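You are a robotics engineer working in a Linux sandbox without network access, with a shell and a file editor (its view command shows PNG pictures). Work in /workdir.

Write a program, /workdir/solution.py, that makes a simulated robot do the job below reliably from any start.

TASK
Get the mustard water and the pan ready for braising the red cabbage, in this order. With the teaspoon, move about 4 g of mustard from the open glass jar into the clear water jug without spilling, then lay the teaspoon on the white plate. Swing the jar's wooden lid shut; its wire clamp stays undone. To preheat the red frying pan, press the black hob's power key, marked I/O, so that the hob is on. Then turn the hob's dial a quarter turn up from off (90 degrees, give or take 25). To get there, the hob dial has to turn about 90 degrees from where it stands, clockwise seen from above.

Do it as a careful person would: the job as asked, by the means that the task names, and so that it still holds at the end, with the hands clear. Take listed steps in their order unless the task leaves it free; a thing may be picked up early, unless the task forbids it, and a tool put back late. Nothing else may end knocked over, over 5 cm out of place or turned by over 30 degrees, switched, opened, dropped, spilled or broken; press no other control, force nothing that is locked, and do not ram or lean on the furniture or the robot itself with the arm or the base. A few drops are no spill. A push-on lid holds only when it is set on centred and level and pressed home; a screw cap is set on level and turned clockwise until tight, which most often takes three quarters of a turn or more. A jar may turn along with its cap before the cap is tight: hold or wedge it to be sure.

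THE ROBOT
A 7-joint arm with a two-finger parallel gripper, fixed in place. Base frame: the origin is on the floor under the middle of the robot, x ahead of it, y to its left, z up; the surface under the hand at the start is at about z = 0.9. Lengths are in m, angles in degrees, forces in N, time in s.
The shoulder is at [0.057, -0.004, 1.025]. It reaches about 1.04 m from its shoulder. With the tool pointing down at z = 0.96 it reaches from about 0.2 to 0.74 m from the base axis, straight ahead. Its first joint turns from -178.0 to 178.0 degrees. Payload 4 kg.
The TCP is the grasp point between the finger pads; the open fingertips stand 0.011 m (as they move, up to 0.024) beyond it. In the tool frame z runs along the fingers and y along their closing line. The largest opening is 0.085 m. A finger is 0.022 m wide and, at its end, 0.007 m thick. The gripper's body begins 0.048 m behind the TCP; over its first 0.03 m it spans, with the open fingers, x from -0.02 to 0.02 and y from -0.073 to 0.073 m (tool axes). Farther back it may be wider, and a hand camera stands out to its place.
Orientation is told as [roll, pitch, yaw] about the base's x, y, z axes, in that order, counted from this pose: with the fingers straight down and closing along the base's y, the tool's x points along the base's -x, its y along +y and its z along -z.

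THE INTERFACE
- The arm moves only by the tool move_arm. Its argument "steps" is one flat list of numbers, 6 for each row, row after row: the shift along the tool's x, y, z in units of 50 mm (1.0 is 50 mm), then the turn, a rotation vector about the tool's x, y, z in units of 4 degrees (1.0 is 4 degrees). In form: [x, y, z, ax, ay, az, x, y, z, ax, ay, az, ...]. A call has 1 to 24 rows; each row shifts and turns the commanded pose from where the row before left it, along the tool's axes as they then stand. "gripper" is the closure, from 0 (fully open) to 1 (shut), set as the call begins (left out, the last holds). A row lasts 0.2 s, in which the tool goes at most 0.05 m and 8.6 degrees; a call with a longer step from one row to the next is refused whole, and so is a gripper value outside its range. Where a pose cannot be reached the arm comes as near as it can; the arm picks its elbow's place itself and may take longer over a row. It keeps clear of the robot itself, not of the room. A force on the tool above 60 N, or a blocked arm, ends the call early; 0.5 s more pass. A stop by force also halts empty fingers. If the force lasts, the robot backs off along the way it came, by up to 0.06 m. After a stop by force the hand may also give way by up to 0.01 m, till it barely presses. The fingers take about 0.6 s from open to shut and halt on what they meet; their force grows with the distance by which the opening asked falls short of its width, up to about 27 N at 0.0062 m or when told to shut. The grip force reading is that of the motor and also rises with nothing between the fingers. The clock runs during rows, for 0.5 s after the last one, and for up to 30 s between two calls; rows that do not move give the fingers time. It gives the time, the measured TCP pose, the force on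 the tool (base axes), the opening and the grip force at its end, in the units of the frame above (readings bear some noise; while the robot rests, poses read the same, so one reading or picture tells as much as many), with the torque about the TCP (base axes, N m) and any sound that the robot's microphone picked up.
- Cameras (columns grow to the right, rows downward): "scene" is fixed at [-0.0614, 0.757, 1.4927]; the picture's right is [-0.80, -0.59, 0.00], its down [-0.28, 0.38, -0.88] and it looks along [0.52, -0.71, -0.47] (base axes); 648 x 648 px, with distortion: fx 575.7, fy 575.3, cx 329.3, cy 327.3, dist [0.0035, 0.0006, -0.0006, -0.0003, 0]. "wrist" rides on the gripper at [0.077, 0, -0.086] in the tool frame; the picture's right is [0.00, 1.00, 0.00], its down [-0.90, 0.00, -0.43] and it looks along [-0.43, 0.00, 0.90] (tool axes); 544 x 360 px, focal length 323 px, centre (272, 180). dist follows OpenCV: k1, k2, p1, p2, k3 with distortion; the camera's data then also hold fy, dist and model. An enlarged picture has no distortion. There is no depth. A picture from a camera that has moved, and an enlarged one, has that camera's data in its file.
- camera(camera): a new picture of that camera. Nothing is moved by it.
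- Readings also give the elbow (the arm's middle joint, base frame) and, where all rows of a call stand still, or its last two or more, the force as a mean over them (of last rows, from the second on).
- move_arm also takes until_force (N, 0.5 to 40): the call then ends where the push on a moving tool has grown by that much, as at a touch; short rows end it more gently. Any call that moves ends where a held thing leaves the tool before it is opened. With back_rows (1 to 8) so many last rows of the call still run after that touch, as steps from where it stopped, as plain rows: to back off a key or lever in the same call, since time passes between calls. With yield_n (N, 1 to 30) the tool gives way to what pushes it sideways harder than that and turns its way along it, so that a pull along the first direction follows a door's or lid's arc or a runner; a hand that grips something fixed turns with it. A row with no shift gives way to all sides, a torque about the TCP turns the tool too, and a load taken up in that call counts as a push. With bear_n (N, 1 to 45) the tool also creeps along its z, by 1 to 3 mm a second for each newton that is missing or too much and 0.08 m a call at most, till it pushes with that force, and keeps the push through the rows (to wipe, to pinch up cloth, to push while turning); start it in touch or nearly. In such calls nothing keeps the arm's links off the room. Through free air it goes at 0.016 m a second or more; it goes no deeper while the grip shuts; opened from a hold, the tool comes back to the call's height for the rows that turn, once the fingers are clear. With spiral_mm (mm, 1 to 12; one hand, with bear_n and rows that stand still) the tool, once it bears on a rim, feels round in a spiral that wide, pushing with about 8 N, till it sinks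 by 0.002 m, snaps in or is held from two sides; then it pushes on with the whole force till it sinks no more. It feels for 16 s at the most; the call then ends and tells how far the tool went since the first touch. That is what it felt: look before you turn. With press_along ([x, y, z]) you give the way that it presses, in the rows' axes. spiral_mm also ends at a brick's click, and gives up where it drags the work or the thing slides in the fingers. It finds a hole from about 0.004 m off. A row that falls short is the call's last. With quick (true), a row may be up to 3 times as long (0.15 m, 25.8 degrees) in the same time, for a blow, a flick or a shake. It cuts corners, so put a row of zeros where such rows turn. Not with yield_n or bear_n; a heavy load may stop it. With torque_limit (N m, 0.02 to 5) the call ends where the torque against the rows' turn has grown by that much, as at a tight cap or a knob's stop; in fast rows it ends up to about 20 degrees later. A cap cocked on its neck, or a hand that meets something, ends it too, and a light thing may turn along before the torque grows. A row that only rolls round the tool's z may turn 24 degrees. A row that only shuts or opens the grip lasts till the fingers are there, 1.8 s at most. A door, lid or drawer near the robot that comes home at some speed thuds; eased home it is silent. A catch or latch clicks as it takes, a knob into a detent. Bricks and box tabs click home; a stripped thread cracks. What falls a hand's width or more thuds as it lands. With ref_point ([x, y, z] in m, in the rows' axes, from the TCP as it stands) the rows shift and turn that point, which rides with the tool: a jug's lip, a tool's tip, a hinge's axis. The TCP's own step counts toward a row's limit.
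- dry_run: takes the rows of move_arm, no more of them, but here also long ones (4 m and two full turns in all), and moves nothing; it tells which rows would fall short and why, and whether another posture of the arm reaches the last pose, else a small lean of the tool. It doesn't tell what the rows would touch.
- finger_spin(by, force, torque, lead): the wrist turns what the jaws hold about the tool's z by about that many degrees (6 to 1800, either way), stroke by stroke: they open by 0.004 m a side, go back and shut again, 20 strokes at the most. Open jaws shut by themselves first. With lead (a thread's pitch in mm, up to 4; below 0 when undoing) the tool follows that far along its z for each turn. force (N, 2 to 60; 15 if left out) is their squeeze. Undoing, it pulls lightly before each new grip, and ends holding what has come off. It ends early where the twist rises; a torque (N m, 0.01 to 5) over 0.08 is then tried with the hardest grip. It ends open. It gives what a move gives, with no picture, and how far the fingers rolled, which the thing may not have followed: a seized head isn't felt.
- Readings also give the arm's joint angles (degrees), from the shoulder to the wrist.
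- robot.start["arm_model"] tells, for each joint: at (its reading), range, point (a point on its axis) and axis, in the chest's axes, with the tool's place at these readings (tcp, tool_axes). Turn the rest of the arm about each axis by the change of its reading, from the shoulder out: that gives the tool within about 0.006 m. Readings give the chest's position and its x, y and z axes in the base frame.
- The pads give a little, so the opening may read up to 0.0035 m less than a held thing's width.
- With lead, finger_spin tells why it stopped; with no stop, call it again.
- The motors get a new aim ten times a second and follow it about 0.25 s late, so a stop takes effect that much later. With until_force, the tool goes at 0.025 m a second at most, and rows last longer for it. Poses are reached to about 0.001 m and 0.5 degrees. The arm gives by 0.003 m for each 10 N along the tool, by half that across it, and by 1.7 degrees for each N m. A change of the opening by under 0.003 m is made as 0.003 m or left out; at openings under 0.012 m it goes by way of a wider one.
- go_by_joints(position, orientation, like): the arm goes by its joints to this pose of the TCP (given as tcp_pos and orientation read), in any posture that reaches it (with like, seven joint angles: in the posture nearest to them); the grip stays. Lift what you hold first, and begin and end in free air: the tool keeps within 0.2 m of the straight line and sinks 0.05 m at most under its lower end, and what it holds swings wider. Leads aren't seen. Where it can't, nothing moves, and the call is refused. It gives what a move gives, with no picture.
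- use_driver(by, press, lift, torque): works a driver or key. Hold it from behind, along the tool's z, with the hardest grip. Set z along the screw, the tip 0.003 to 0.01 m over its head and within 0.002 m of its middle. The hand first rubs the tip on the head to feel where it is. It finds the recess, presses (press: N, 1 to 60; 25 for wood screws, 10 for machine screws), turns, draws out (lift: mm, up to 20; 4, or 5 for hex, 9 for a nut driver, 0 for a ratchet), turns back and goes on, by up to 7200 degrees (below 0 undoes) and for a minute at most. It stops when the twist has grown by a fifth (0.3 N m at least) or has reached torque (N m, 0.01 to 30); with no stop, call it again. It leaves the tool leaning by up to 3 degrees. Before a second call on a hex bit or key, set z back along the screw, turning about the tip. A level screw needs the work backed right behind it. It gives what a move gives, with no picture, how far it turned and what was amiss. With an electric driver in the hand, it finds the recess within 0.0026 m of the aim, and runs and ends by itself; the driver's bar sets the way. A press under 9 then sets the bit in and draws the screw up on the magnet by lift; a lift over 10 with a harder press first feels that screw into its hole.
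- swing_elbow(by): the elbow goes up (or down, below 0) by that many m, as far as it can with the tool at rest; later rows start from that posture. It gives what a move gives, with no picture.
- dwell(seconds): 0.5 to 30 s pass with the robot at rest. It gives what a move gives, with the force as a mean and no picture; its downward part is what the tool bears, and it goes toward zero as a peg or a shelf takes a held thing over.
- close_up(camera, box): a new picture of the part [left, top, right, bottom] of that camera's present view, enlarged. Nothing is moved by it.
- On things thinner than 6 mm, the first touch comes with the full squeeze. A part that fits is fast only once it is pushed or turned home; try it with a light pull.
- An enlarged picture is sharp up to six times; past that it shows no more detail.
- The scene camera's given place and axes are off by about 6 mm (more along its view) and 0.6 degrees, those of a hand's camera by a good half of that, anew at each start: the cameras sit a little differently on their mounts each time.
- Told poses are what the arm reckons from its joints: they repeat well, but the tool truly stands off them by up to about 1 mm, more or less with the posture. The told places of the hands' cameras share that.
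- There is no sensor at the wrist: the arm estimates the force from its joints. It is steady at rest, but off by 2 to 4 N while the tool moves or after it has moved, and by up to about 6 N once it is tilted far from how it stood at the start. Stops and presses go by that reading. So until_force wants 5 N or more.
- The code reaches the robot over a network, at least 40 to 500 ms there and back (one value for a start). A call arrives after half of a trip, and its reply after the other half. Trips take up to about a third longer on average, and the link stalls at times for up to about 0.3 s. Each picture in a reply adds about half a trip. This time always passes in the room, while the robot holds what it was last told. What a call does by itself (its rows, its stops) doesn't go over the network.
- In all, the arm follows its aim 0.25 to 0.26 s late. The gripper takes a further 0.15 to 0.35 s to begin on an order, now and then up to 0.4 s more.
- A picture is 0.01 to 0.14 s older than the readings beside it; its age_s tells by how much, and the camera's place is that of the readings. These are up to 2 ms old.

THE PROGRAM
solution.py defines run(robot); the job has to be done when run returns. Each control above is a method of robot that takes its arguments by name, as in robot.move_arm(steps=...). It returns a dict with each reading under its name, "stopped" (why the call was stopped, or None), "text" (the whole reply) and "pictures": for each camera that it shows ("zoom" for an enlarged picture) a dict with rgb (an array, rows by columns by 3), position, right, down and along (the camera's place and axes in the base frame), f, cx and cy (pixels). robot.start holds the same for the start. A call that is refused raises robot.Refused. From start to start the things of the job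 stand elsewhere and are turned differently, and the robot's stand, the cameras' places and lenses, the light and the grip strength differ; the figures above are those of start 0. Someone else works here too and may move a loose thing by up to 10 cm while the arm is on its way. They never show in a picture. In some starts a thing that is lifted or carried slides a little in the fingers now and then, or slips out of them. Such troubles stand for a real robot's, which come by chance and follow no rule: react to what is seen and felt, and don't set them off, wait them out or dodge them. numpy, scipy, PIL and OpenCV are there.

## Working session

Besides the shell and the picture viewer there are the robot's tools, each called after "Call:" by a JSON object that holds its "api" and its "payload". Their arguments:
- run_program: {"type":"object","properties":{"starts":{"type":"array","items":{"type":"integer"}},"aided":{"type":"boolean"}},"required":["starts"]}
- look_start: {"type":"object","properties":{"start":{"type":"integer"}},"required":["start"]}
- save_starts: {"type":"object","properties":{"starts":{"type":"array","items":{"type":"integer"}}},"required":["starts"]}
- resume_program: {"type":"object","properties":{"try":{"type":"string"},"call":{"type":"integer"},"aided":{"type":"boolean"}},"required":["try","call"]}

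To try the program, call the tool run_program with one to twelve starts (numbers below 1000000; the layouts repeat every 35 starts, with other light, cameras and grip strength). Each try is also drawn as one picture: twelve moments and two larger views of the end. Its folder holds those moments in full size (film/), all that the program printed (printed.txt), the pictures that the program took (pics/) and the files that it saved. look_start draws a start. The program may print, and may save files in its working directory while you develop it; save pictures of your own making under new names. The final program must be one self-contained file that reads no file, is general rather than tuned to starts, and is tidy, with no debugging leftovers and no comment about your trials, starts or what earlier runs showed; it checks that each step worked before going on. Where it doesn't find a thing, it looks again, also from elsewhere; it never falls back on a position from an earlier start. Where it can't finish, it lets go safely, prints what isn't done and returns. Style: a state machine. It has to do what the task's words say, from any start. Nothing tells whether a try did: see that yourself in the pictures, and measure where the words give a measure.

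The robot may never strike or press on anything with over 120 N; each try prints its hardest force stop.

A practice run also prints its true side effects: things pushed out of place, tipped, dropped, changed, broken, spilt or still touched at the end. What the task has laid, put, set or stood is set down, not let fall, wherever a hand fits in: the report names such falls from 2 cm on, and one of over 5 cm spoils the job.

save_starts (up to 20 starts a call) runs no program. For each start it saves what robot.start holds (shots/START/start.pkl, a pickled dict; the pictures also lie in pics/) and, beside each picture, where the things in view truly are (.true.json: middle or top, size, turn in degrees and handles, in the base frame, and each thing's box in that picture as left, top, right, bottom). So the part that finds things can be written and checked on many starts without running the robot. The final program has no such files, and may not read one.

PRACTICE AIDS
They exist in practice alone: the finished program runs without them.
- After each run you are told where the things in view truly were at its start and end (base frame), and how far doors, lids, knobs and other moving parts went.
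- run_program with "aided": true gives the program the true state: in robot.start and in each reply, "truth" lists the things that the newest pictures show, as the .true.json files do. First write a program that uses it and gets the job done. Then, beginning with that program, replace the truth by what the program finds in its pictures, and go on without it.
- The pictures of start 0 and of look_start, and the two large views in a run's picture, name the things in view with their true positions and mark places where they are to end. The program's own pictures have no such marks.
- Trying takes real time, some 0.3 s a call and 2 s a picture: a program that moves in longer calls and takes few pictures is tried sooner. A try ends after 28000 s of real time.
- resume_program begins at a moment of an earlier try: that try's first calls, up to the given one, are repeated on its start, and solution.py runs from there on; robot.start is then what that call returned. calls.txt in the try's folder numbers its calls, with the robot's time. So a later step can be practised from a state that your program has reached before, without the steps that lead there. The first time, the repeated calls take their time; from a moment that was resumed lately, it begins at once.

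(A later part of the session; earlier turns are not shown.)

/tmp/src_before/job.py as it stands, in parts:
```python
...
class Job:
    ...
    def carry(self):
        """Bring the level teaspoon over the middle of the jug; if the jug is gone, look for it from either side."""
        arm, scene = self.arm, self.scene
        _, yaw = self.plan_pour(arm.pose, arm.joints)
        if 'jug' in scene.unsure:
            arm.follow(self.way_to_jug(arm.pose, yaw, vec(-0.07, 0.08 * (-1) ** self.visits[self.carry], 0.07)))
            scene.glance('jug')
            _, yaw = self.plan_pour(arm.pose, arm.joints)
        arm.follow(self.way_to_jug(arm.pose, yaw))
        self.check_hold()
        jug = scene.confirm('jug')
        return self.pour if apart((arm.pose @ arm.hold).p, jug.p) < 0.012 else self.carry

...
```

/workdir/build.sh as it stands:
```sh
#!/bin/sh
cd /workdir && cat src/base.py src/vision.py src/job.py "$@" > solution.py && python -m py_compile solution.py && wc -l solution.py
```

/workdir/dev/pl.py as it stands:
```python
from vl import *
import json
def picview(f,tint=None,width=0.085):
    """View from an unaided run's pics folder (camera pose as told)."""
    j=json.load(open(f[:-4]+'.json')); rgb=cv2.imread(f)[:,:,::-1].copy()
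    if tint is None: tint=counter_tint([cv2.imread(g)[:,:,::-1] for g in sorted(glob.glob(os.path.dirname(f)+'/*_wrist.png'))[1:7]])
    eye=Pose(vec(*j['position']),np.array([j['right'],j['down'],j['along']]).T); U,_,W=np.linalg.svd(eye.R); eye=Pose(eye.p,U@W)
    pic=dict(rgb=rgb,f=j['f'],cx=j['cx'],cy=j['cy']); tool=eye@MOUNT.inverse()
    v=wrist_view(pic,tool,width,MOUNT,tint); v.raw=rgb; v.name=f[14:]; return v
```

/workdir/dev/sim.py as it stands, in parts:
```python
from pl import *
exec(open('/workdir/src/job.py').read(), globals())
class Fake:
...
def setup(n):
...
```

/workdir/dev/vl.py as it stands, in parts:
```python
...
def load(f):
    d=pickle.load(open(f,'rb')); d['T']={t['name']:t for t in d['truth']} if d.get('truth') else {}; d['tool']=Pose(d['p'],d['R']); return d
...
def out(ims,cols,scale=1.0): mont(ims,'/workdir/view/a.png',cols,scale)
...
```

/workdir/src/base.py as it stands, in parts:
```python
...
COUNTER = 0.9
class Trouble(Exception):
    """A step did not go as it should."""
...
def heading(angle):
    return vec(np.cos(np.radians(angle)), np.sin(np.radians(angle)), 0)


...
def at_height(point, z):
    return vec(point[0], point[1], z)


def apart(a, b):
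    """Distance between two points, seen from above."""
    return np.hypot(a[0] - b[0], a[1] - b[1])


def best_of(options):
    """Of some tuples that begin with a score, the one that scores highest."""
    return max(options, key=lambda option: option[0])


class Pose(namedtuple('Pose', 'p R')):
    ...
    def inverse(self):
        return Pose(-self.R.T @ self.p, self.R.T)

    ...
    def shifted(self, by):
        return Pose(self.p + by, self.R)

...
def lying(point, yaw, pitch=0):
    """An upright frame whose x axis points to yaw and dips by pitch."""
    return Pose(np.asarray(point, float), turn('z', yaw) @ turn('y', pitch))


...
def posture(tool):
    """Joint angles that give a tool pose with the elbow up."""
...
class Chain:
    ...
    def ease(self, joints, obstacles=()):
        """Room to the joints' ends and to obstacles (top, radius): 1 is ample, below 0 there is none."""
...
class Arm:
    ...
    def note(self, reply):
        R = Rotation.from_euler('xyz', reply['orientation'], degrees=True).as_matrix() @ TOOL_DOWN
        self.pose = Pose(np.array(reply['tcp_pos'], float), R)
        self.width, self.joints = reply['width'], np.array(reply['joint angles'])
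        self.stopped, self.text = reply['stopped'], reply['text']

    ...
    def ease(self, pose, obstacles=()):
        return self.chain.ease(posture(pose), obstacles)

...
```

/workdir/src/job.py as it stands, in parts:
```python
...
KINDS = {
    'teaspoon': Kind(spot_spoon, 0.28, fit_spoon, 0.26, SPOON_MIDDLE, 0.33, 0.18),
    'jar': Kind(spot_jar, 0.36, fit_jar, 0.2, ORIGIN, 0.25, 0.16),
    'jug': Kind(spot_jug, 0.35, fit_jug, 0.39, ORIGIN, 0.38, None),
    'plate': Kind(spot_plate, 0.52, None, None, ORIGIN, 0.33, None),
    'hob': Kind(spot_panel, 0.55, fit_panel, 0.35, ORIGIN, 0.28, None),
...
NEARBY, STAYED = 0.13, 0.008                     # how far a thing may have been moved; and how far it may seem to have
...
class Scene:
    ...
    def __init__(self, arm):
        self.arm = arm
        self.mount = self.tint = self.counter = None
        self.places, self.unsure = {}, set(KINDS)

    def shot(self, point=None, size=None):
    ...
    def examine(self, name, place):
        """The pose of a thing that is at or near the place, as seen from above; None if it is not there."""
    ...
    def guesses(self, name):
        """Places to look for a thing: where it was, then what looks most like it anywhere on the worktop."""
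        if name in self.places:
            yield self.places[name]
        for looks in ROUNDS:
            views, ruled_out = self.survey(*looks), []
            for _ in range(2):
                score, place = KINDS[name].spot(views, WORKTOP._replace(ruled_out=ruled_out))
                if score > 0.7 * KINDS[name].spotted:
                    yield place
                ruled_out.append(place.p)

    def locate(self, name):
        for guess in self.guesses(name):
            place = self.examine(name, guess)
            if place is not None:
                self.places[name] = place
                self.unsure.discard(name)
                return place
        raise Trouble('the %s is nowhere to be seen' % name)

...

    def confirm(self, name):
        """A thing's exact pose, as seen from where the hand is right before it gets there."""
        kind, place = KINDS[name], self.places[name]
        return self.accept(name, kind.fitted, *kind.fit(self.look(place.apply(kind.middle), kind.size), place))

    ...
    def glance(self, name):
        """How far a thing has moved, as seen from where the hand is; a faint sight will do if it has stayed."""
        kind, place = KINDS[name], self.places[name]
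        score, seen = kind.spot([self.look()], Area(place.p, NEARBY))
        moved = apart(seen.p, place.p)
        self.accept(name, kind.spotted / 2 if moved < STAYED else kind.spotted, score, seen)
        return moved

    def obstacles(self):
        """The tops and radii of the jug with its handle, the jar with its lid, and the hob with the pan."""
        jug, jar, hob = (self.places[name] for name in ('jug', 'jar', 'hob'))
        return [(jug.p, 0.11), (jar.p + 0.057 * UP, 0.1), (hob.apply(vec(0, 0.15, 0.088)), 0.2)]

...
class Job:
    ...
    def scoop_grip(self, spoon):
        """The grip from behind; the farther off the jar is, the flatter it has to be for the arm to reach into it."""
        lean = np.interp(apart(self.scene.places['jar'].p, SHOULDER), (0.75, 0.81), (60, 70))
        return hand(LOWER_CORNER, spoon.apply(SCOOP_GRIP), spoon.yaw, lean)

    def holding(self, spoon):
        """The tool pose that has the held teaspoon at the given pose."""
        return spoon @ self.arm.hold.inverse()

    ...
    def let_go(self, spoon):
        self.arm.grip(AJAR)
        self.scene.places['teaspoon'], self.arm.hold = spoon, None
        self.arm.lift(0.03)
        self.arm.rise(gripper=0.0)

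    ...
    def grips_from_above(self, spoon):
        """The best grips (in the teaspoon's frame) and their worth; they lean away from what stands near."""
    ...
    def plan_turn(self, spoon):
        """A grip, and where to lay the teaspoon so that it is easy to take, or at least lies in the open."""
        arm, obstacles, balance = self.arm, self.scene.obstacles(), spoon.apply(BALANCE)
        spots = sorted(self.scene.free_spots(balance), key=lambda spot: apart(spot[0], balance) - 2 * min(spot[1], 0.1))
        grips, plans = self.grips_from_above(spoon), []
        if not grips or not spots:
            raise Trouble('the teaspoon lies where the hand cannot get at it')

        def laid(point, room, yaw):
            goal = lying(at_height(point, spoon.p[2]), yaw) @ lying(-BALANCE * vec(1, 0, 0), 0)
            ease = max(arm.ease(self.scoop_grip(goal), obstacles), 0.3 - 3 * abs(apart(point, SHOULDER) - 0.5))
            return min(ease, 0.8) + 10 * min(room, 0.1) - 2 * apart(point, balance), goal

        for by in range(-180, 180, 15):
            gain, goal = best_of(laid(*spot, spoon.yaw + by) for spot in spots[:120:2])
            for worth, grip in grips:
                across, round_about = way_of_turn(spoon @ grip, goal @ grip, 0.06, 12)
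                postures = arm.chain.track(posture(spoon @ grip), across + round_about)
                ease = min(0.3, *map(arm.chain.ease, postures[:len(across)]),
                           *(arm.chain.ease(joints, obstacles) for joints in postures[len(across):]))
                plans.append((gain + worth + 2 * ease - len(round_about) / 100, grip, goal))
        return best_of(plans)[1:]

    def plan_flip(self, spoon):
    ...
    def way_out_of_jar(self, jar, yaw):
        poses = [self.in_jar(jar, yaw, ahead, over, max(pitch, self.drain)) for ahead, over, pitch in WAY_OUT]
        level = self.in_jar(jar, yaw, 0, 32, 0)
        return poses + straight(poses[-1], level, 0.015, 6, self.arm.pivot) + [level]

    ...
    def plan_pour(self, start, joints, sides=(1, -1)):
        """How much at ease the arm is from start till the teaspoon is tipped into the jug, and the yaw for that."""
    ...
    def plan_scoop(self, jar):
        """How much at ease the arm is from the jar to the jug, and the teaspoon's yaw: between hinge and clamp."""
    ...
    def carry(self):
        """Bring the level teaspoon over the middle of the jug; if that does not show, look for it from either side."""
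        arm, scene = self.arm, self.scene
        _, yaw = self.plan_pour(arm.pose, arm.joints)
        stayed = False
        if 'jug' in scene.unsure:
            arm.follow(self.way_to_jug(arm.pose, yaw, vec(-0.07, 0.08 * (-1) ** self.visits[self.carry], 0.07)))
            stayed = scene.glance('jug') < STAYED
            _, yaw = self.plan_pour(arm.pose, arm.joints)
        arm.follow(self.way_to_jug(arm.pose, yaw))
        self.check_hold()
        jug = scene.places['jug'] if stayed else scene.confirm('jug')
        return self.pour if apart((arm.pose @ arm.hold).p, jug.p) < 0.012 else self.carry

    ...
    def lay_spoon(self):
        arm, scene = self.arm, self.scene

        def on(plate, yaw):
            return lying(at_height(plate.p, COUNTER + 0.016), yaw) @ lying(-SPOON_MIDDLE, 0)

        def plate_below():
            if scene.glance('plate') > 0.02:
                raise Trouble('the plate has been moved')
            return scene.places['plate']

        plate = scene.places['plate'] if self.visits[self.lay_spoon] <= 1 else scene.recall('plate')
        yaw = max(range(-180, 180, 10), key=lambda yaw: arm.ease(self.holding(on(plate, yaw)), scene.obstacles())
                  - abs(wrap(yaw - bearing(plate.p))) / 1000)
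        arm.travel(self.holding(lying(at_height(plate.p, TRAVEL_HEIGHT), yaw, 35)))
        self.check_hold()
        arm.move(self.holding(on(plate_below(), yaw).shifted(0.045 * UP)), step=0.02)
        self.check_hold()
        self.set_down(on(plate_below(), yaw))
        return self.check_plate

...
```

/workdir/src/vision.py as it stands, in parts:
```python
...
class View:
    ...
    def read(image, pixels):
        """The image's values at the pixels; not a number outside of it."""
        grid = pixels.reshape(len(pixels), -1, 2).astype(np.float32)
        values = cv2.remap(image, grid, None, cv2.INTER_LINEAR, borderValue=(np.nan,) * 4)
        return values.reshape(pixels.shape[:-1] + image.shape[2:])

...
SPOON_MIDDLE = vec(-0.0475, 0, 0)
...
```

```bash
cd /workdir && python - <<'EOF'
s=open('src/job.py').read()
s=s.replace('''        grips, plans = self.grips_from_above(spoon), []
        if not grips or not spots:
            raise Trouble('the teaspoon lies where the hand cannot get at it')
''','''        grips, plans = self.grips_from_above(spoon), []
        if not spots:
            raise Trouble('there is no free spot for the teaspoon')
''')
s=s.replace('''                plans.append((gain + worth + 2 * ease - len(round_about) / 100, grip, goal))
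        return best_of(plans)[1:]
''','''                if ease > -0.4:
                    plans.append((gain + worth + 2 * ease - len(round_about) / 100, grip, goal))
        if not plans:
            raise Trouble('the teaspoon lies where the hand cannot get at it')
        return best_of(plans)[1:]
''')

# --- false alarms
s=s.replace('''        self.places, self.unsure = {}, set(KINDS)
''','''        self.places = {}
        self.unsure = set()                      # things that did not show where they were
        self.faint = set()                       # things that had stayed all the same: they show badly from close by
''')
old=s[s.index("    def locate(self, name):"):s.index("    def confirm(self, name):")]
new='''    def note(self, name, place):
        if name not in self.places or apart(place.p, self.places[name].p) > STAYED:
            self.faint.discard(name)
        elif name in self.unsure:
            self.faint.add(name)
        self.unsure.discard(name)
        self.places[name] = place
        return place

    def locate(self, name):
        self.faint.discard(name)
        for guess in self.guesses(name):
            place = self.examine(name, guess)
            if place is not None:
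                return self.note(name, place)
        raise Trouble('the %s is nowhere to be seen' % name)

    def recall(self, name):
        return self.locate(name) if name in self.unsure else self.places[name]

    def accept(self, name, least, score, place):
        if score >= least:
            return self.note(name, place)
        if name in self.faint:
            return self.places[name]
        self.unsure.add(name)
        raise Trouble('the %s is not where it was' % name)

'''
s=s.replace(old,new)
old=s[s.index("        moved = apart(seen.p, place.p)\n"):s.index("    def obstacles(self):")]
new='''        least = kind.spotted / 2 if apart(seen.p, place.p) < STAYED else kind.spotted
        return apart(self.accept(name, least, score, seen).p, place.p)

'''
s=s.replace(old,new)
s=s.replace("            for _ in range(2):\n                score, place = KINDS[name].spot","            for _ in range(4):\n                score, place = KINDS[name].spot")
s=s.replace("        stayed = False\n","").replace("            stayed = scene.glance('jug') < STAYED\n","            scene.glance('jug')\n")
s=s.replace("        jug = scene.places['jug'] if stayed else scene.confirm('jug')\n","        jug = scene.confirm('jug')\n")
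s=s.replace("plate = scene.places['plate'] if self.visits[self.lay_spoon] <= 1 else scene.recall('plate')","plate = scene.recall('plate')")
s=s.replace('''        self.scene.places['teaspoon'], self.arm.hold = spoon, None
''','''        self.arm.hold = None
        self.scene.note('teaspoon', spoon)
''')
open('src/job.py','w').write(s)
EOF
grep -n "unsure\|faint\|places\[.*\] *=\|places\[.*\], " src/job.py
cd dev; cat > t88.py <<'EOF'
from sim import *
rng=np.random.default_rng(int(sys.argv[1])); R=[]
for trial in range(int(sys.argv[2])):
    n=trial%30; job,spoon,T=setup(n); sc,arm=job.scene,job.arm; P=sc.places
    which=['jug','jar','plate'][(trial//30+int(sys.argv[1]))%3]; pts,room=sc.counter
    for _ in range(100):
        q=P[which].shifted(rng.uniform(0.06,0.1)*heading(rng.uniform(0,360)))
        if which=='jar' or room[np.argmin(np.linalg.norm(pts[:,:2]-q.p[:2],axis=1))]>0.06: P[which]=q; break
    arm.hold=job.scoop_grip(spoon).inverse()@spoon
    e,yaw=job.plan_scoop(P['jar']); end=job.way_out_of_jar(P['jar'],yaw)[-1]; e2,_=job.plan_pour(end,posture(end))
    on=lambda y: lying(at_height(P['plate'].p, COUNTER + 0.016), y) @ lying(-SPOON_MIDDLE, 0)
    e3=max(arm.ease(job.holding(on(y)),sc.obstacles()) for y in range(-180,180,10))
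    R.append((e,e2,e3))
    if min(e,e2,e3)<0.1: print(n,which,P[which].p[:2],'scoop %.2f pour %.2f lay %.2f'%(e,e2,e3))
print(np.sort(R,axis=0)[:3])
EOF
(python t88.py 0 90 > /tmp/a0.txt 2>&1 &); python t88.py 1 90 > /tmp/a1.txt 2>&1; sleep 10; cat /tmp/a0.txt /tmp/a1.txt
```

```text
30:        self.unsure = set()                      # things that did not show where they were
31:        self.faint = set()                       # things that had stayed all the same: they show badly from close by
115:            self.faint.discard(name)
116:        elif name in self.unsure:
117:            self.faint.add(name)
118:        self.unsure.discard(name)
119:        self.places[name] = place
123:        self.faint.discard(name)
131:        return self.locate(name) if name in self.unsure else self.places[name]
136:        if name in self.faint:
138:        self.unsure.add(name)
153:        """How far a thing has moved, as seen from where the hand is; a faint sight will do if it has stayed."""
246:            self.scene.places['teaspoon'], arm.hold = self.below_hold(COUNTER + BOWL_HEIGHT), None
454:                scene.places[name] = place
535:        arm.move(self.in_jar(scene.places['jar'], self.yaw, *OVER_JAR), step=0.015)
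553:        if 'jug' in scene.unsure:
[[0.32 0.3  0.15]
 [0.49 0.51 0.36]
 [0.63 0.65 0.38]]
[[0.27 0.31 0.26]
 [0.67 0.53 0.37]
 [0.71 0.61 0.4 ]]
```

```bash
cd /workdir && ./build.sh dev/hook.py && awk 'length>120' src/*.py
```

```text
1600 solution.py
```

Call:
{"api": "run_program", "payload": {"starts": [22,26,27], "aided": true}}

```text
start 22: the program ran to its end; ended at 291 s after 141 calls; force stops 0; side effects: none; picture: runs/040_start22/film.png
truly, at the start (base frame, m): teaspoon middle [0.283, 0.465, 0.907], turned -62.0 degrees; clip-top mustard jar middle [0.7, 0.301, 0.957], turned -76.0 degrees; water jug middle [0.383, 0.032, 0.972], turned -171.0 degrees; side plate middle [0.417, -0.256, 0.91], turned 109.0 degrees; wooden jar lid middle [0.72, 0.222, 1.022], turned to 125.0 degrees (shut 0.0, open 125.0); hob power key middle [0.637, -0.195, 0.952], slid to -0.0 (shut 0.0, open 0.002); hob dial middle [0.637, -0.385, 0.965], turned to 0.0 degrees (shut 0.0, open 235.0)
truly, at the end (base frame, m): teaspoon middle [0.417, -0.256, 0.913], turned 60.0 degrees; clip-top mustard jar middle [0.7, 0.301, 0.957], turned -75.0 degrees; water jug middle [0.383, 0.032, 0.972], turned -171.0 degrees; side plate middle [0.417, -0.256, 0.91], turned 109.0 degrees; wooden jar lid middle [0.7, 0.3, 1.022], turned to -0.0 degrees (shut 0.0, open 125.0); hob power key middle [0.637, -0.195, 0.952], slid to -0.0 (shut 0.0, open 0.002); hob dial middle [0.637, -0.385, 0.965], turned to 89.7 degrees (shut 0.0, open 235.0); red frying pan middle [0.796, -0.389, 0.995], turned -108.0 degrees; glass hob middle [0.785, -0.3, 0.926], turned -90.0 degrees; silicone turner middle [0.697, -0.065, 0.908], turned 180.0 degrees
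truly, parts that move: wooden jar lid turns from 0 (shut) to 125 (open) degrees: 125 at the start, -0 to 125 on the way, -0 at the end; hob power key slides from 0 (shut) to 2 (open) mm: -0 at the start, -0 to 0.8 on the way, -0 at the end; hob dial turns from 0 (shut) to 235 (open) degrees: 0 at the start, 0 to 89.7 on the way, 89.7 at the end; wire clamp lever turns from 0 (shut) to 155 (open) degrees: 155 at the start, 153 to 155 on the way, 153 at the end; wire clamp bow slides from 0 (shut) to 9 (open) mm: -0 at the start, -0 to -0 on the way, -0 at the end; wire clamp loop turns from 0 (shut) to 235 (open) degrees: 235 at the start, 235 to 235 on the way, 235 at the end
turn_spoon: the teaspoon is not where it was
All done.

start 26: the program ran to its end; ended at 352 s after 175 calls; force stops 0; side effects: none; picture: runs/040_start26/film.png
truly, at the start (base frame, m): teaspoon middle [0.246, 0.509, 0.907], turned 129.0 degrees; clip-top mustard jar middle [0.65, 0.351, 0.957], turned -76.0 degrees; water jug middle [0.346, 0.049, 0.972], turned 167.0 degrees; side plate middle [0.362, -0.224, 0.91], turned 35.0 degrees; wooden jar lid middle [0.67, 0.272, 1.022], turned to 125.0 degrees (shut 0.0, open 125.0); hob power key middle [0.587, -0.145, 0.952], slid to -0.0 (shut 0.0, open 0.002); hob dial middle [0.587, -0.335, 0.965], turned to 0.0 degrees (shut 0.0, open 235.0); heap of mustard middle [0.595, 0.294, 0.927]; silicone turner middle [0.647, -0.015, 0.908], turned 180.0 degrees; little mustard dish middle [0.595, 0.293, 0.918], turned -92.0 degrees; hot dog bun middle [0.656, 0.24, 0.931]; frankfurter sausage middle [0.65, 0.247, 0.927]
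truly, at the end (base frame, m): teaspoon middle [0.363, -0.222, 0.913], turned 60.0 degrees; clip-top mustard jar middle [0.65, 0.351, 0.957], turned -76.0 degrees; water jug middle [0.346, 0.049, 0.972], turned 167.0 degrees; side plate middle [0.362, -0.224, 0.91], turned 35.0 degrees; wooden jar lid middle [0.65, 0.35, 1.022], turned to -0.0 degrees (shut 0.0, open 125.0); hob power key middle [0.587, -0.145, 0.952], slid to -0.0 (shut 0.0, open 0.002); hob dial middle [0.587, -0.335, 0.965], turned to 89.7 degrees (shut 0.0, open 235.0); red frying pan middle [0.746, -0.339, 0.995], turned -108.0 degrees; glass hob middle [0.735, -0.25, 0.926], turned -90.0 degrees; silicone turner middle [0.647, -0.015, 0.908], turned 180.0 degrees; red cabbage shred middle [0.913, -0.009, 0.954], turned -123.0 degrees
truly, parts that move: wooden jar lid turns from 0 (shut) to 125 (open) degrees: 125 at the start, -0 to 125 on the way, -0 at the end; hob power key slides from 0 (shut) to 2 (open) mm: -0 at the start, -0 to 1 on the way, -0 at the end; hob dial turns from 0 (shut) to 235 (open) degrees: 0 at the start, 0 to 89.8 on the way, 89.7 at the end; wire clamp lever turns from 0 (shut) to 155 (open) degrees: 155 at the start, 152.9 to 155 on the way, 152.9 at the end; wire clamp bow slides from 0 (shut) to 9 (open) mm: -0 at the start, -0 to -0 on the way, -0 at the end; wire clamp loop turns from 0 (shut) to 235 (open) degrees: 235 at the start, 235 to 235 on the way, 235 at the end
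All done.

start 27: the program ran to its end; ended at 389 s after 162 calls; force stops 0; side effects: none; picture: runs/040_start27/film.png
truly, at the start (base frame, m): teaspoon middle [0.423, 0.236, 0.907], turned -153.0 degrees; clip-top mustard jar middle [0.7, 0.301, 0.957], turned -76.0 degrees; water jug middle [0.367, 0.117, 0.972], turned 0.0 degrees; side plate middle [0.394, -0.221, 0.91], turned 8.0 degrees; wooden jar lid middle [0.72, 0.222, 1.022], turned to 125.0 degrees (shut 0.0, open 125.0); hob power key middle [0.637, -0.195, 0.952], slid to -0.0 (shut 0.0, open 0.002); hob dial middle [0.637, -0.385, 0.965], turned to 0.0 degrees (shut 0.0, open 235.0)
truly, at the end (base frame, m): teaspoon middle [0.394, -0.223, 0.913], turned 60.0 degrees; clip-top mustard jar middle [0.7, 0.301, 0.957], turned -76.0 degrees; water jug middle [0.367, 0.117, 0.972], turned 0.0 degrees; side plate middle [0.394, -0.221, 0.91], turned 8.0 degrees; wooden jar lid middle [0.7, 0.3, 1.022], turned to -0.0 degrees (shut 0.0, open 125.0); hob power key middle [0.637, -0.195, 0.952], slid to -0.0 (shut 0.0, open 0.002); hob dial middle [0.637, -0.385, 0.965], turned to 89.7 degrees (shut 0.0, open 235.0); red frying pan middle [0.796, -0.389, 0.995], turned -108.0 degrees; glass hob middle [0.785, -0.3, 0.926], turned -90.0 degrees; silicone turner middle [0.697, -0.065, 0.908], turned 180.0 degrees; red cabbage shred middle [0.963, -0.059, 0.954], turned -123.0 degrees
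truly, parts that move: wooden jar lid turns from 0 (shut) to 125 (open) degrees: 125 at the start, -0 to 125 on the way, -0 at the end; hob power key slides from 0 (shut) to 2 (open) mm: -0 at the start, -0 to 0.9 on the way, -0 at the end; hob dial turns from 0 (shut) to 235 (open) degrees: 0 at the start, 0 to 89.7 on the way, 89.7 at the end; wire clamp lever turns from 0 (shut) to 155 (open) degrees: 155 at the start, 153.9 to 155 on the way, 153.9 at the end; wire clamp loop turns from 0 (shut) to 235 (open) degrees: 235 at the start, 235 to 235 on the way, 235 at the end; wire clamp bow slides from 0 (shut) to 9 (open) mm: -0 at the start, -0 to -0 on the way, -0 at the end
turn_spoon: the teaspoon was not set down
turn_spoon: the teaspoon is not where it was
All done.
```

```bash
cd /workdir && awk '/STATE turn_spoon/{f=1} /STATE reach_jar/{f=0} f' runs/040_start27/log.txt | cut -c1-190; echo; awk '/STATE take_spoon/{f=1} /STATE turn_spoon/{f=0} /STATE reach_jar/{exit} f' runs/040_start26/log.txt | grep -v "    move" | cut -c1-150 | head -30
```

```text
STATE turn_spoon t 58.7
    move t 68.1 [0.424, 0.2441, 0.9607] q [28, 27, -23, 92, 27, 71, -34] w 0.0853 F [0.2, -2.9, -1.0]  
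  pic 12_turn_spoon 0.18
  rest level 0.48 along 0.69 tilt 0
    move t 71.9 [0.424, 0.2436, 0.9317] q [28, 29, -24, 94, 28, 67, -36] w 0.026 F [-0.2, -4.5, 0.9]  
    move t 74.0 [0.4241, 0.2439, 0.9278] q [28, 29, -24, 95, 28, 66, -36] w 0.026 F [-0.2, -3.9, 1.1] stopped in row 5: the force on the tool changed by as much as was asked; the commanded p
    move t 75.3 [0.4236, 0.2431, 0.9296] q [28, 29, -24, 95, 28, 67, -36] w 0.026 F [-0.1, -4.1, -0.4]  
    move t 78.0 [0.4237, 0.2431, 0.9297] q [28, 29, -24, 95, 28, 67, -36] w 0.0065 F [0.1, -4.1, 0.1]  
    move t 79.7 [0.4244, 0.2429, 0.9445] q [27, 28, -24, 93, 28, 69, -35] w 0.0032 F [0.8, -2.9, 0.0]  
    move t 81.7 [0.434, 0.3017, 0.9449] q [33, 34, -23, 83, 28, 74, -37] w 0.0032 F [1.2, -2.8, -0.2]  
    move t 85.8 [0.4347, 0.3018, 0.945] q [5, 28, -50, 104, 38, 47, 43] w 0.0032 F [0.7, -1.9, -1.4]  
    move t 87.3 [0.4348, 0.3018, 0.9412] q [6, 28, -50, 104, 38, 48, 42] w 0.0032 F [0.2, -2.3, -1.6]  
    move t 89.7 [0.4348, 0.3022, 0.9308] q [7, 29, -49, 105, 40, 46, 41] w 0.0032 F [0.4, -2.2, -0.4] stopped in row 7: the force on the tool changed by as much as was asked; the commanded p
TROUBLE turn_spoon Trouble('the teaspoon was not set down')
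STATE recover t 89.7
    move t 92.2 [0.4348, 0.3012, 0.9307] q [7, 29, -49, 105, 39, 46, 41] w 0.02 F [0.2, -1.8, -0.6]  
    move t 94.6 [0.4339, 0.3013, 1.1105] q [1, 19, -57, 82, 25, 73, 57] w 0.02 F [0.8, -1.8, -1.8]  
    move t 97.4 [0.434, 0.3013, 1.1101] q [1, 19, -57, 82, 25, 73, 57] w 0.0853 F [0.7, -1.7, -1.9]  
STATE take_spoon t 97.4
    move t 99.1 [0.4336, 0.3014, 1.16] q [2, 19, -57, 73, 24, 82, 59] w 0.0853 F [1.3, -1.7, 1.1]  
    go_b t 103.2 [0.4164, 0.2805, 1.1604] q [30, 1, -7, 90, 0, 63, 0] w 0.0853 F [-0.3, -1.4, -1.1]  
    move t 104.8 [0.4175, 0.2815, 1.1288] q [30, 1, -8, 95, 0, 57, 0] w 0.0853 F [0.5, -1.1, -1.0]  
  pic 13_take_spoon 
  spot_spoon 0.60 [0.4448 0.2511 0.9096] -84.0 err [ 0.9 -1.3] -0.0  (1.1s)
  pic 14_take_spoon 0.18
  rest rolled 0.60 along 0.15 tilt 13
  fit_spoon 0.60 [0.4414 0.2509 0.9096] -84.6 err [-2.5 -1.5] -0.6  (0.8s)
STATE turn_spoon t 104.8
    move t 114.9 [0.4355, 0.3035, 0.9605] q [29, 28, -13, 85, 6, 66, 51] w 0.0853 F [-0.1, -0.8, -1.9]  
  pic 15_turn_spoon 0.18
  rest rolled 0.00 along 0.69 tilt 18
TROUBLE turn_spoon Trouble('the teaspoon is not where it was')
STATE recover t 114.9
    move t 118.5 [0.4356, 0.3035, 0.9607] q [29, 28, -13, 86, 6, 66, 51] w 0.0853 F [-0.1, -0.8, -1.9]  
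    move t 120.7 [0.4349, 0.3043, 1.1105] q [30, 24, -14, 64, 5, 91, 52] w 0.0853 F [1.3, -1.3, -1.4]  
    move t 122.8 [0.4351, 0.3043, 1.11] q [30, 24, -14, 64, 5, 91, 52] w 0.0853 F [1.2, -1.3, -1.5]  
STATE take_spoon t 122.8
    move t 126.3 [0.4109, 0.2783, 1.1296] q [28, 0, -9, 96, 0, 58, 0] w 0.0853 F [1.2, -0.9, -0.1]  
  pic 16_take_spoon 
  spot_spoon 0.56 [0.3594 0.3031 0.9096] -90.0 err [-1.8 -5. ] -4.0  (1.1s)
    move t 130.2 [0.3388, 0.3252, 1.1282] q [33, -2, -15, 98, 0, 57, 0] w 0.0853 F [-0.9, -1.8, -0.2]  
  pic 17_take_spoon 
  spot_spoon 0.57 [0.3569 0.3056 0.9096] -90.0 err [-4.3 -2.5] -4.0  (1.2s)
  pic 18_take_spoon 0.18
  rest rolled 0.45 along 0.13 tilt 18
  fit_spoon 0.45 [0.3637 0.3059 0.9096] -86.0 err [ 2.5 -2.2] 0.0  (0.8s)
STATE turn_spoon t 130.2
    move t 142.2 [0.3599, 0.3586, 1.0495] q [47, 22, -3, 78, 1, 79, -136] w 0.0853 F [0.8, -2.7, 1.2]  
    move t 144.0 [0.3599, 0.358, 0.9616] q [48, 25, -2, 89, 1, 64, -137] w 0.0853 F [0.6, -0.4, -1.0]  
  pic 19_turn_spoon 0.18
  rest rolled 0.55 along -0.18 tilt 18
    move t 147.3 [0.3599, 0.3584, 0.9329] q [48, 27, -2, 92, 1, 60, -136] w 0.0255 F [0.5, -1.1, -0.8]  
    move t 149.8 [0.3598, 0.358, 0.9238] q [48, 28, -2, 92, 1, 58, -136] w 0.026 F [-0.4, -2.2, 0.2] stopped in row 7: the force on the tool changed by as much as was asked; the commanded po
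    move t 151.3 [0.3597, 0.3583, 0.926] q [48, 28, -2, 92, 1, 59, -136] w 0.026 F [-0.1, -1.7, -1.4]  
    move t 154.0 [0.3597, 0.3583, 0.9257] q [48, 28, -2, 92, 1, 59, -136] w 0.0067 F [-0.1, -1.7, -1.3]  
    move t 155.6 [0.3596, 0.3583, 0.9407] q [48, 27, -2, 91, 1, 61, -136] w 0.0067 F [0.2, -1.7, -1.7]  
    move t 157.1 [0.3654, 0.3549, 0.9404] q [47, 27, -2, 91, 1, 61, -135] w 0.0067 F [0.0, -1.8, -1.8]  
    move t 159.4 [0.365, 0.3554, 0.9409] q [43, 27, -9, 90, 4, 61, -109] w 0.0067 F [0.0, -2.0, -1.9]  
    move t 160.8 [0.365, 0.3559, 0.9375] q [43, 27, -9, 91, 4, 61, -109] w 0.0067 F [0.1, -2.3, -1.8]  
    move t 163.4 [0.3643, 0.356, 0.9256] q [43, 28, -9, 92, 5, 59, -109] w 0.0067 F [0.2, -2.0, -1.3] stopped in row 8: the force on the tool changed by as much as was asked; the commanded p
    move t 164.8 [0.3642, 0.3561, 0.9267] q [43, 28, -8, 92, 5, 59, -109] w 0.0067 F [0.3, -1.8, -2.4]  
    move t 167.2 [0.3642, 0.356, 0.9266] q [43, 28, -8, 92, 5, 59, -109] w 0.026 F [0.4, -1.8, -2.1]  
    move t 169.1 [0.3645, 0.356, 0.9566] q [43, 26, -9, 89, 4, 64, -109] w 0.026 F [0.6, -1.9, -1.9]  
    move t 171.3 [0.3642, 0.3555, 1.1106] q [44, 21, -8, 67, 3, 90, -107] w 0.0853 F [-0.2, -2.1, -0.4]  
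STATE take_spoon t 171.3
    move t 176.1 [0.346, 0.3273, 1.1289] q [30, -1, -17, 97, 0, 57, 1] w 0.0853 F [0.8, -2.0, -1.1]  
  pic 20_take_spoon 
  spot_spoon 0.49 [0.3946 0.3116 0.9096] -54.0 err [ 1. -1.] 2.0  (1.2s)
  pic 21_take_spoon 0.18
  rest level 0.44 along 0.15 tilt 0
  fit_spoon 0.44 [0.3943 0.3124 0.9096] -56.4 err [ 0.7 -0.2] -0.4  (0.9s)
    move t 185.8 [0.3506, 0.3773, 0.9618] q [74, 54, -4, 64, 43, 107, -139] w 0.0853 F [2.1, -6.3, 3.7]  
  pic 22_take_spoon 0.18
  rest level 0.50 along 0.57 tilt 0
    move t 190.0 [0.3509, 0.3774, 0.9302] q [74, 56, -4, 65, 42, 104, -142] w 0.0253 F [2.4, -5.7, 3.4]  
    move t 192.4 [0.3509, 0.3773, 0.9216] q [74, 57, -3, 65, 42, 103, -142] w 0.0253 F [3.1, -5.8, 4.7] stopped in row 7: the force on the tool changed by as much as was asked; the commanded
    move t 193.8 [0.351, 0.3774, 0.9237] q [74, 57, -3, 65, 42, 103, -142] w 0.0253 F [3.2, -6.4, 3.1]  
    move t 196.4 [0.351, 0.3773, 0.9236] q [74, 57, -3, 65, 42, 103, -142] w 0.0073 F [3.1, -6.4, 3.1]  
    move t 198.3 [0.3505, 0.3773, 0.9637] q [75, 54, -3, 64, 43, 106, -139] w 0.0073 F [3.3, -6.7, 1.6]  
  pic 23_take_spoon 0.08
  fit_held_spoon 0.71 [0.3939 0.3119 0.9491] -56.5 err [ 1.  -1.3  0.3] 0.5 hold [26.8  0.2 75.3] pitch 0.6 corner -63.2 (0.5s)

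STATE take_spoon t 47.2
  pic 10_take_spoon 
  spot_spoon 0.33 [ 0.6704 -0.5566  0.9096] -120.0 err [  454.3 -1102.5] 111.0  (1.3s)
  pic 11_take_spoon 
  spot_spoon 0.39 [ 0.7067 -0.5654  0.9096] -114.0 err [  490.6 -1111.3] 117.0  (1.2s)
  pic 12_take_spoon 0.18
  rest rolled 0.00 along 0.15 tilt 0
  fit_spoon 0.00 [ 0.7119 -0.559   0.9096] -111.6 err [  495.8 -1104.9] 119.4  (0.8s)
    go_b t 66.6 [0.33, 0.3216, 1.3352] q [46, -10, -2, 76, 0, 71, 0] w 0.0852 F [1.8, -1.9, -1.0]  
  pic 13_take_spoon 
  pic 14_take_spoon 
    go_b t 75.1 [0.3815, -0.2707, 1.3347] q [-38, -10, 1, 76, 0, 71, 0] w 0.0852 F [1.2, -1.5, -1.2]  
  pic 15_take_spoon 
  pic 16_take_spoon 
  pic 17_take_spoon 
    go_b t 85.2 [0.3072, 0.2948, 1.3405] q [11, 1, -39, 54, 1, 100, 0] w 0.0852 F [1.6, -2.9, -0.6]  
  pic 18_take_spoon 
  spot_spoon 0.35 [ 0.76   -0.62    0.9096] -126.0 err [  543.9 -1165.9] 105.0  (4.6s)
  pic 19_take_spoon 
  spot_spoon 0.33 [ 0.6679 -0.5591  0.9096] -120.0 err [  451.8 -1105. ] 111.0  (1.2s)
  pic 20_take_spoon 
  spot_spoon 0.39 [ 0.7092 -0.5629  0.9096] -114.0 err [  493.1 -1108.8] 117.0  (1.0s)
  pic 21_take_spoon 0.18
  rest rolled 0.00 along 0.13 tilt 0
  fit_spoon 0.00 [ 0.7132 -0.5579  0.9096] -111.7 err [  497.1 -1103.8] 119.3  (0.8s)
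  spot_spoon 0.31 [ 0.255  -0.2425  0.9096] 126.0 err [  38.9 -788.4] -3.0  (4.7s)
  pic 22_take_spoon 
  spot_spoon 0.28 [ 0.2554 -0.2434  0.9096] 126.0 err [  39.3 -789.3] -3.0  (1.1s)
  spot_spoon 0.31 [ 0.36   -0.115   0.9096] 156.0 err [ 143.9 -660.9] 27.0  (4.5s)
    go_b t 126.3 [0.3725, -0.1223, 1.1598] q [-19, -15, 1, 104, 0, 65, 0] w 0.0852 F [1.5, -0.2, -0.1]  
```

```bash
cd /workdir && awk '/STATE take_spoon/{f=1} /STATE turn_spoon/{f=0} /STATE reach_jar/{exit} f' runs/040_start26/log.txt | grep -v "    move" | cut -c1-150 | sed -n 30,50p; cd dev; cat > t89.py <<'EOF'
from pl import *
r='/workdir/runs/040_start26'
ims=[np.ascontiguousarray(load(f)['pic']['rgb'][:,:,::-1]) for f in [r+'/13_take_spoon.pkl',r+'/18_take_spoon.pkl',r+'/22_take_spoon.pkl',r+'/23_take_spoon.pkl']]
out(ims,2,1)
EOF
python t89.py
```

```text
    go_b t 126.3 [0.3725, -0.1223, 1.1598] q [-19, -15, 1, 104, 0, 65, 0] w 0.0852 F [1.5, -0.2, -0.1]  
  pic 23_take_spoon 
  spot_spoon 0.25 [ 0.4959 -0.0168  0.9096] -168.0 err [ 279.8 -562.7] 63.0  (1.0s)
  spot_spoon 0.31 [0.41   0.035  0.9096] -72.0 err [ 193.9 -510.9] 159.0  (4.6s)
  pic 24_take_spoon 
  spot_spoon 0.31 [ 0.4953 -0.0098  0.9096] 174.0 err [ 279.2 -555.7] 45.0  (1.3s)
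  pic 25_take_spoon 
  spot_spoon 0.23 [ 0.5926 -0.1698  0.9096] 84.0 err [ 376.5 -715.7] -45.0  (1.3s)
    go_b t 146.3 [0.2386, 0.384, 1.2746] q [59, 5, -6, 61, 0, 95, 0] w 0.0852 F [0.2, -1.2, -1.4]  
  pic 26_take_spoon 
  pic 27_take_spoon 
  pic 28_take_spoon 
    go_b t 157.3 [0.3315, -0.3244, 1.2742] q [-44, 5, 6, 61, -1, 95, 1] w 0.0852 F [1.2, -1.6, -1.3]  
  pic 29_take_spoon 
  pic 30_take_spoon 
  pic 31_take_spoon 
  pic 32_take_spoon 
    go_b t 170.8 [0.2949, 0.4075, 1.2646] q [54, -6, -4, 86, -1, 57, 1] w 0.0852 F [0.0, -3.2, -2.1]  
  pic 33_take_spoon 
  spot_spoon 0.37 [0.2225 0.545  0.9096] 126.0 err [ 6.4 -0.9] -3.0  (5.2s)
  pic 34_take_spoon 
```

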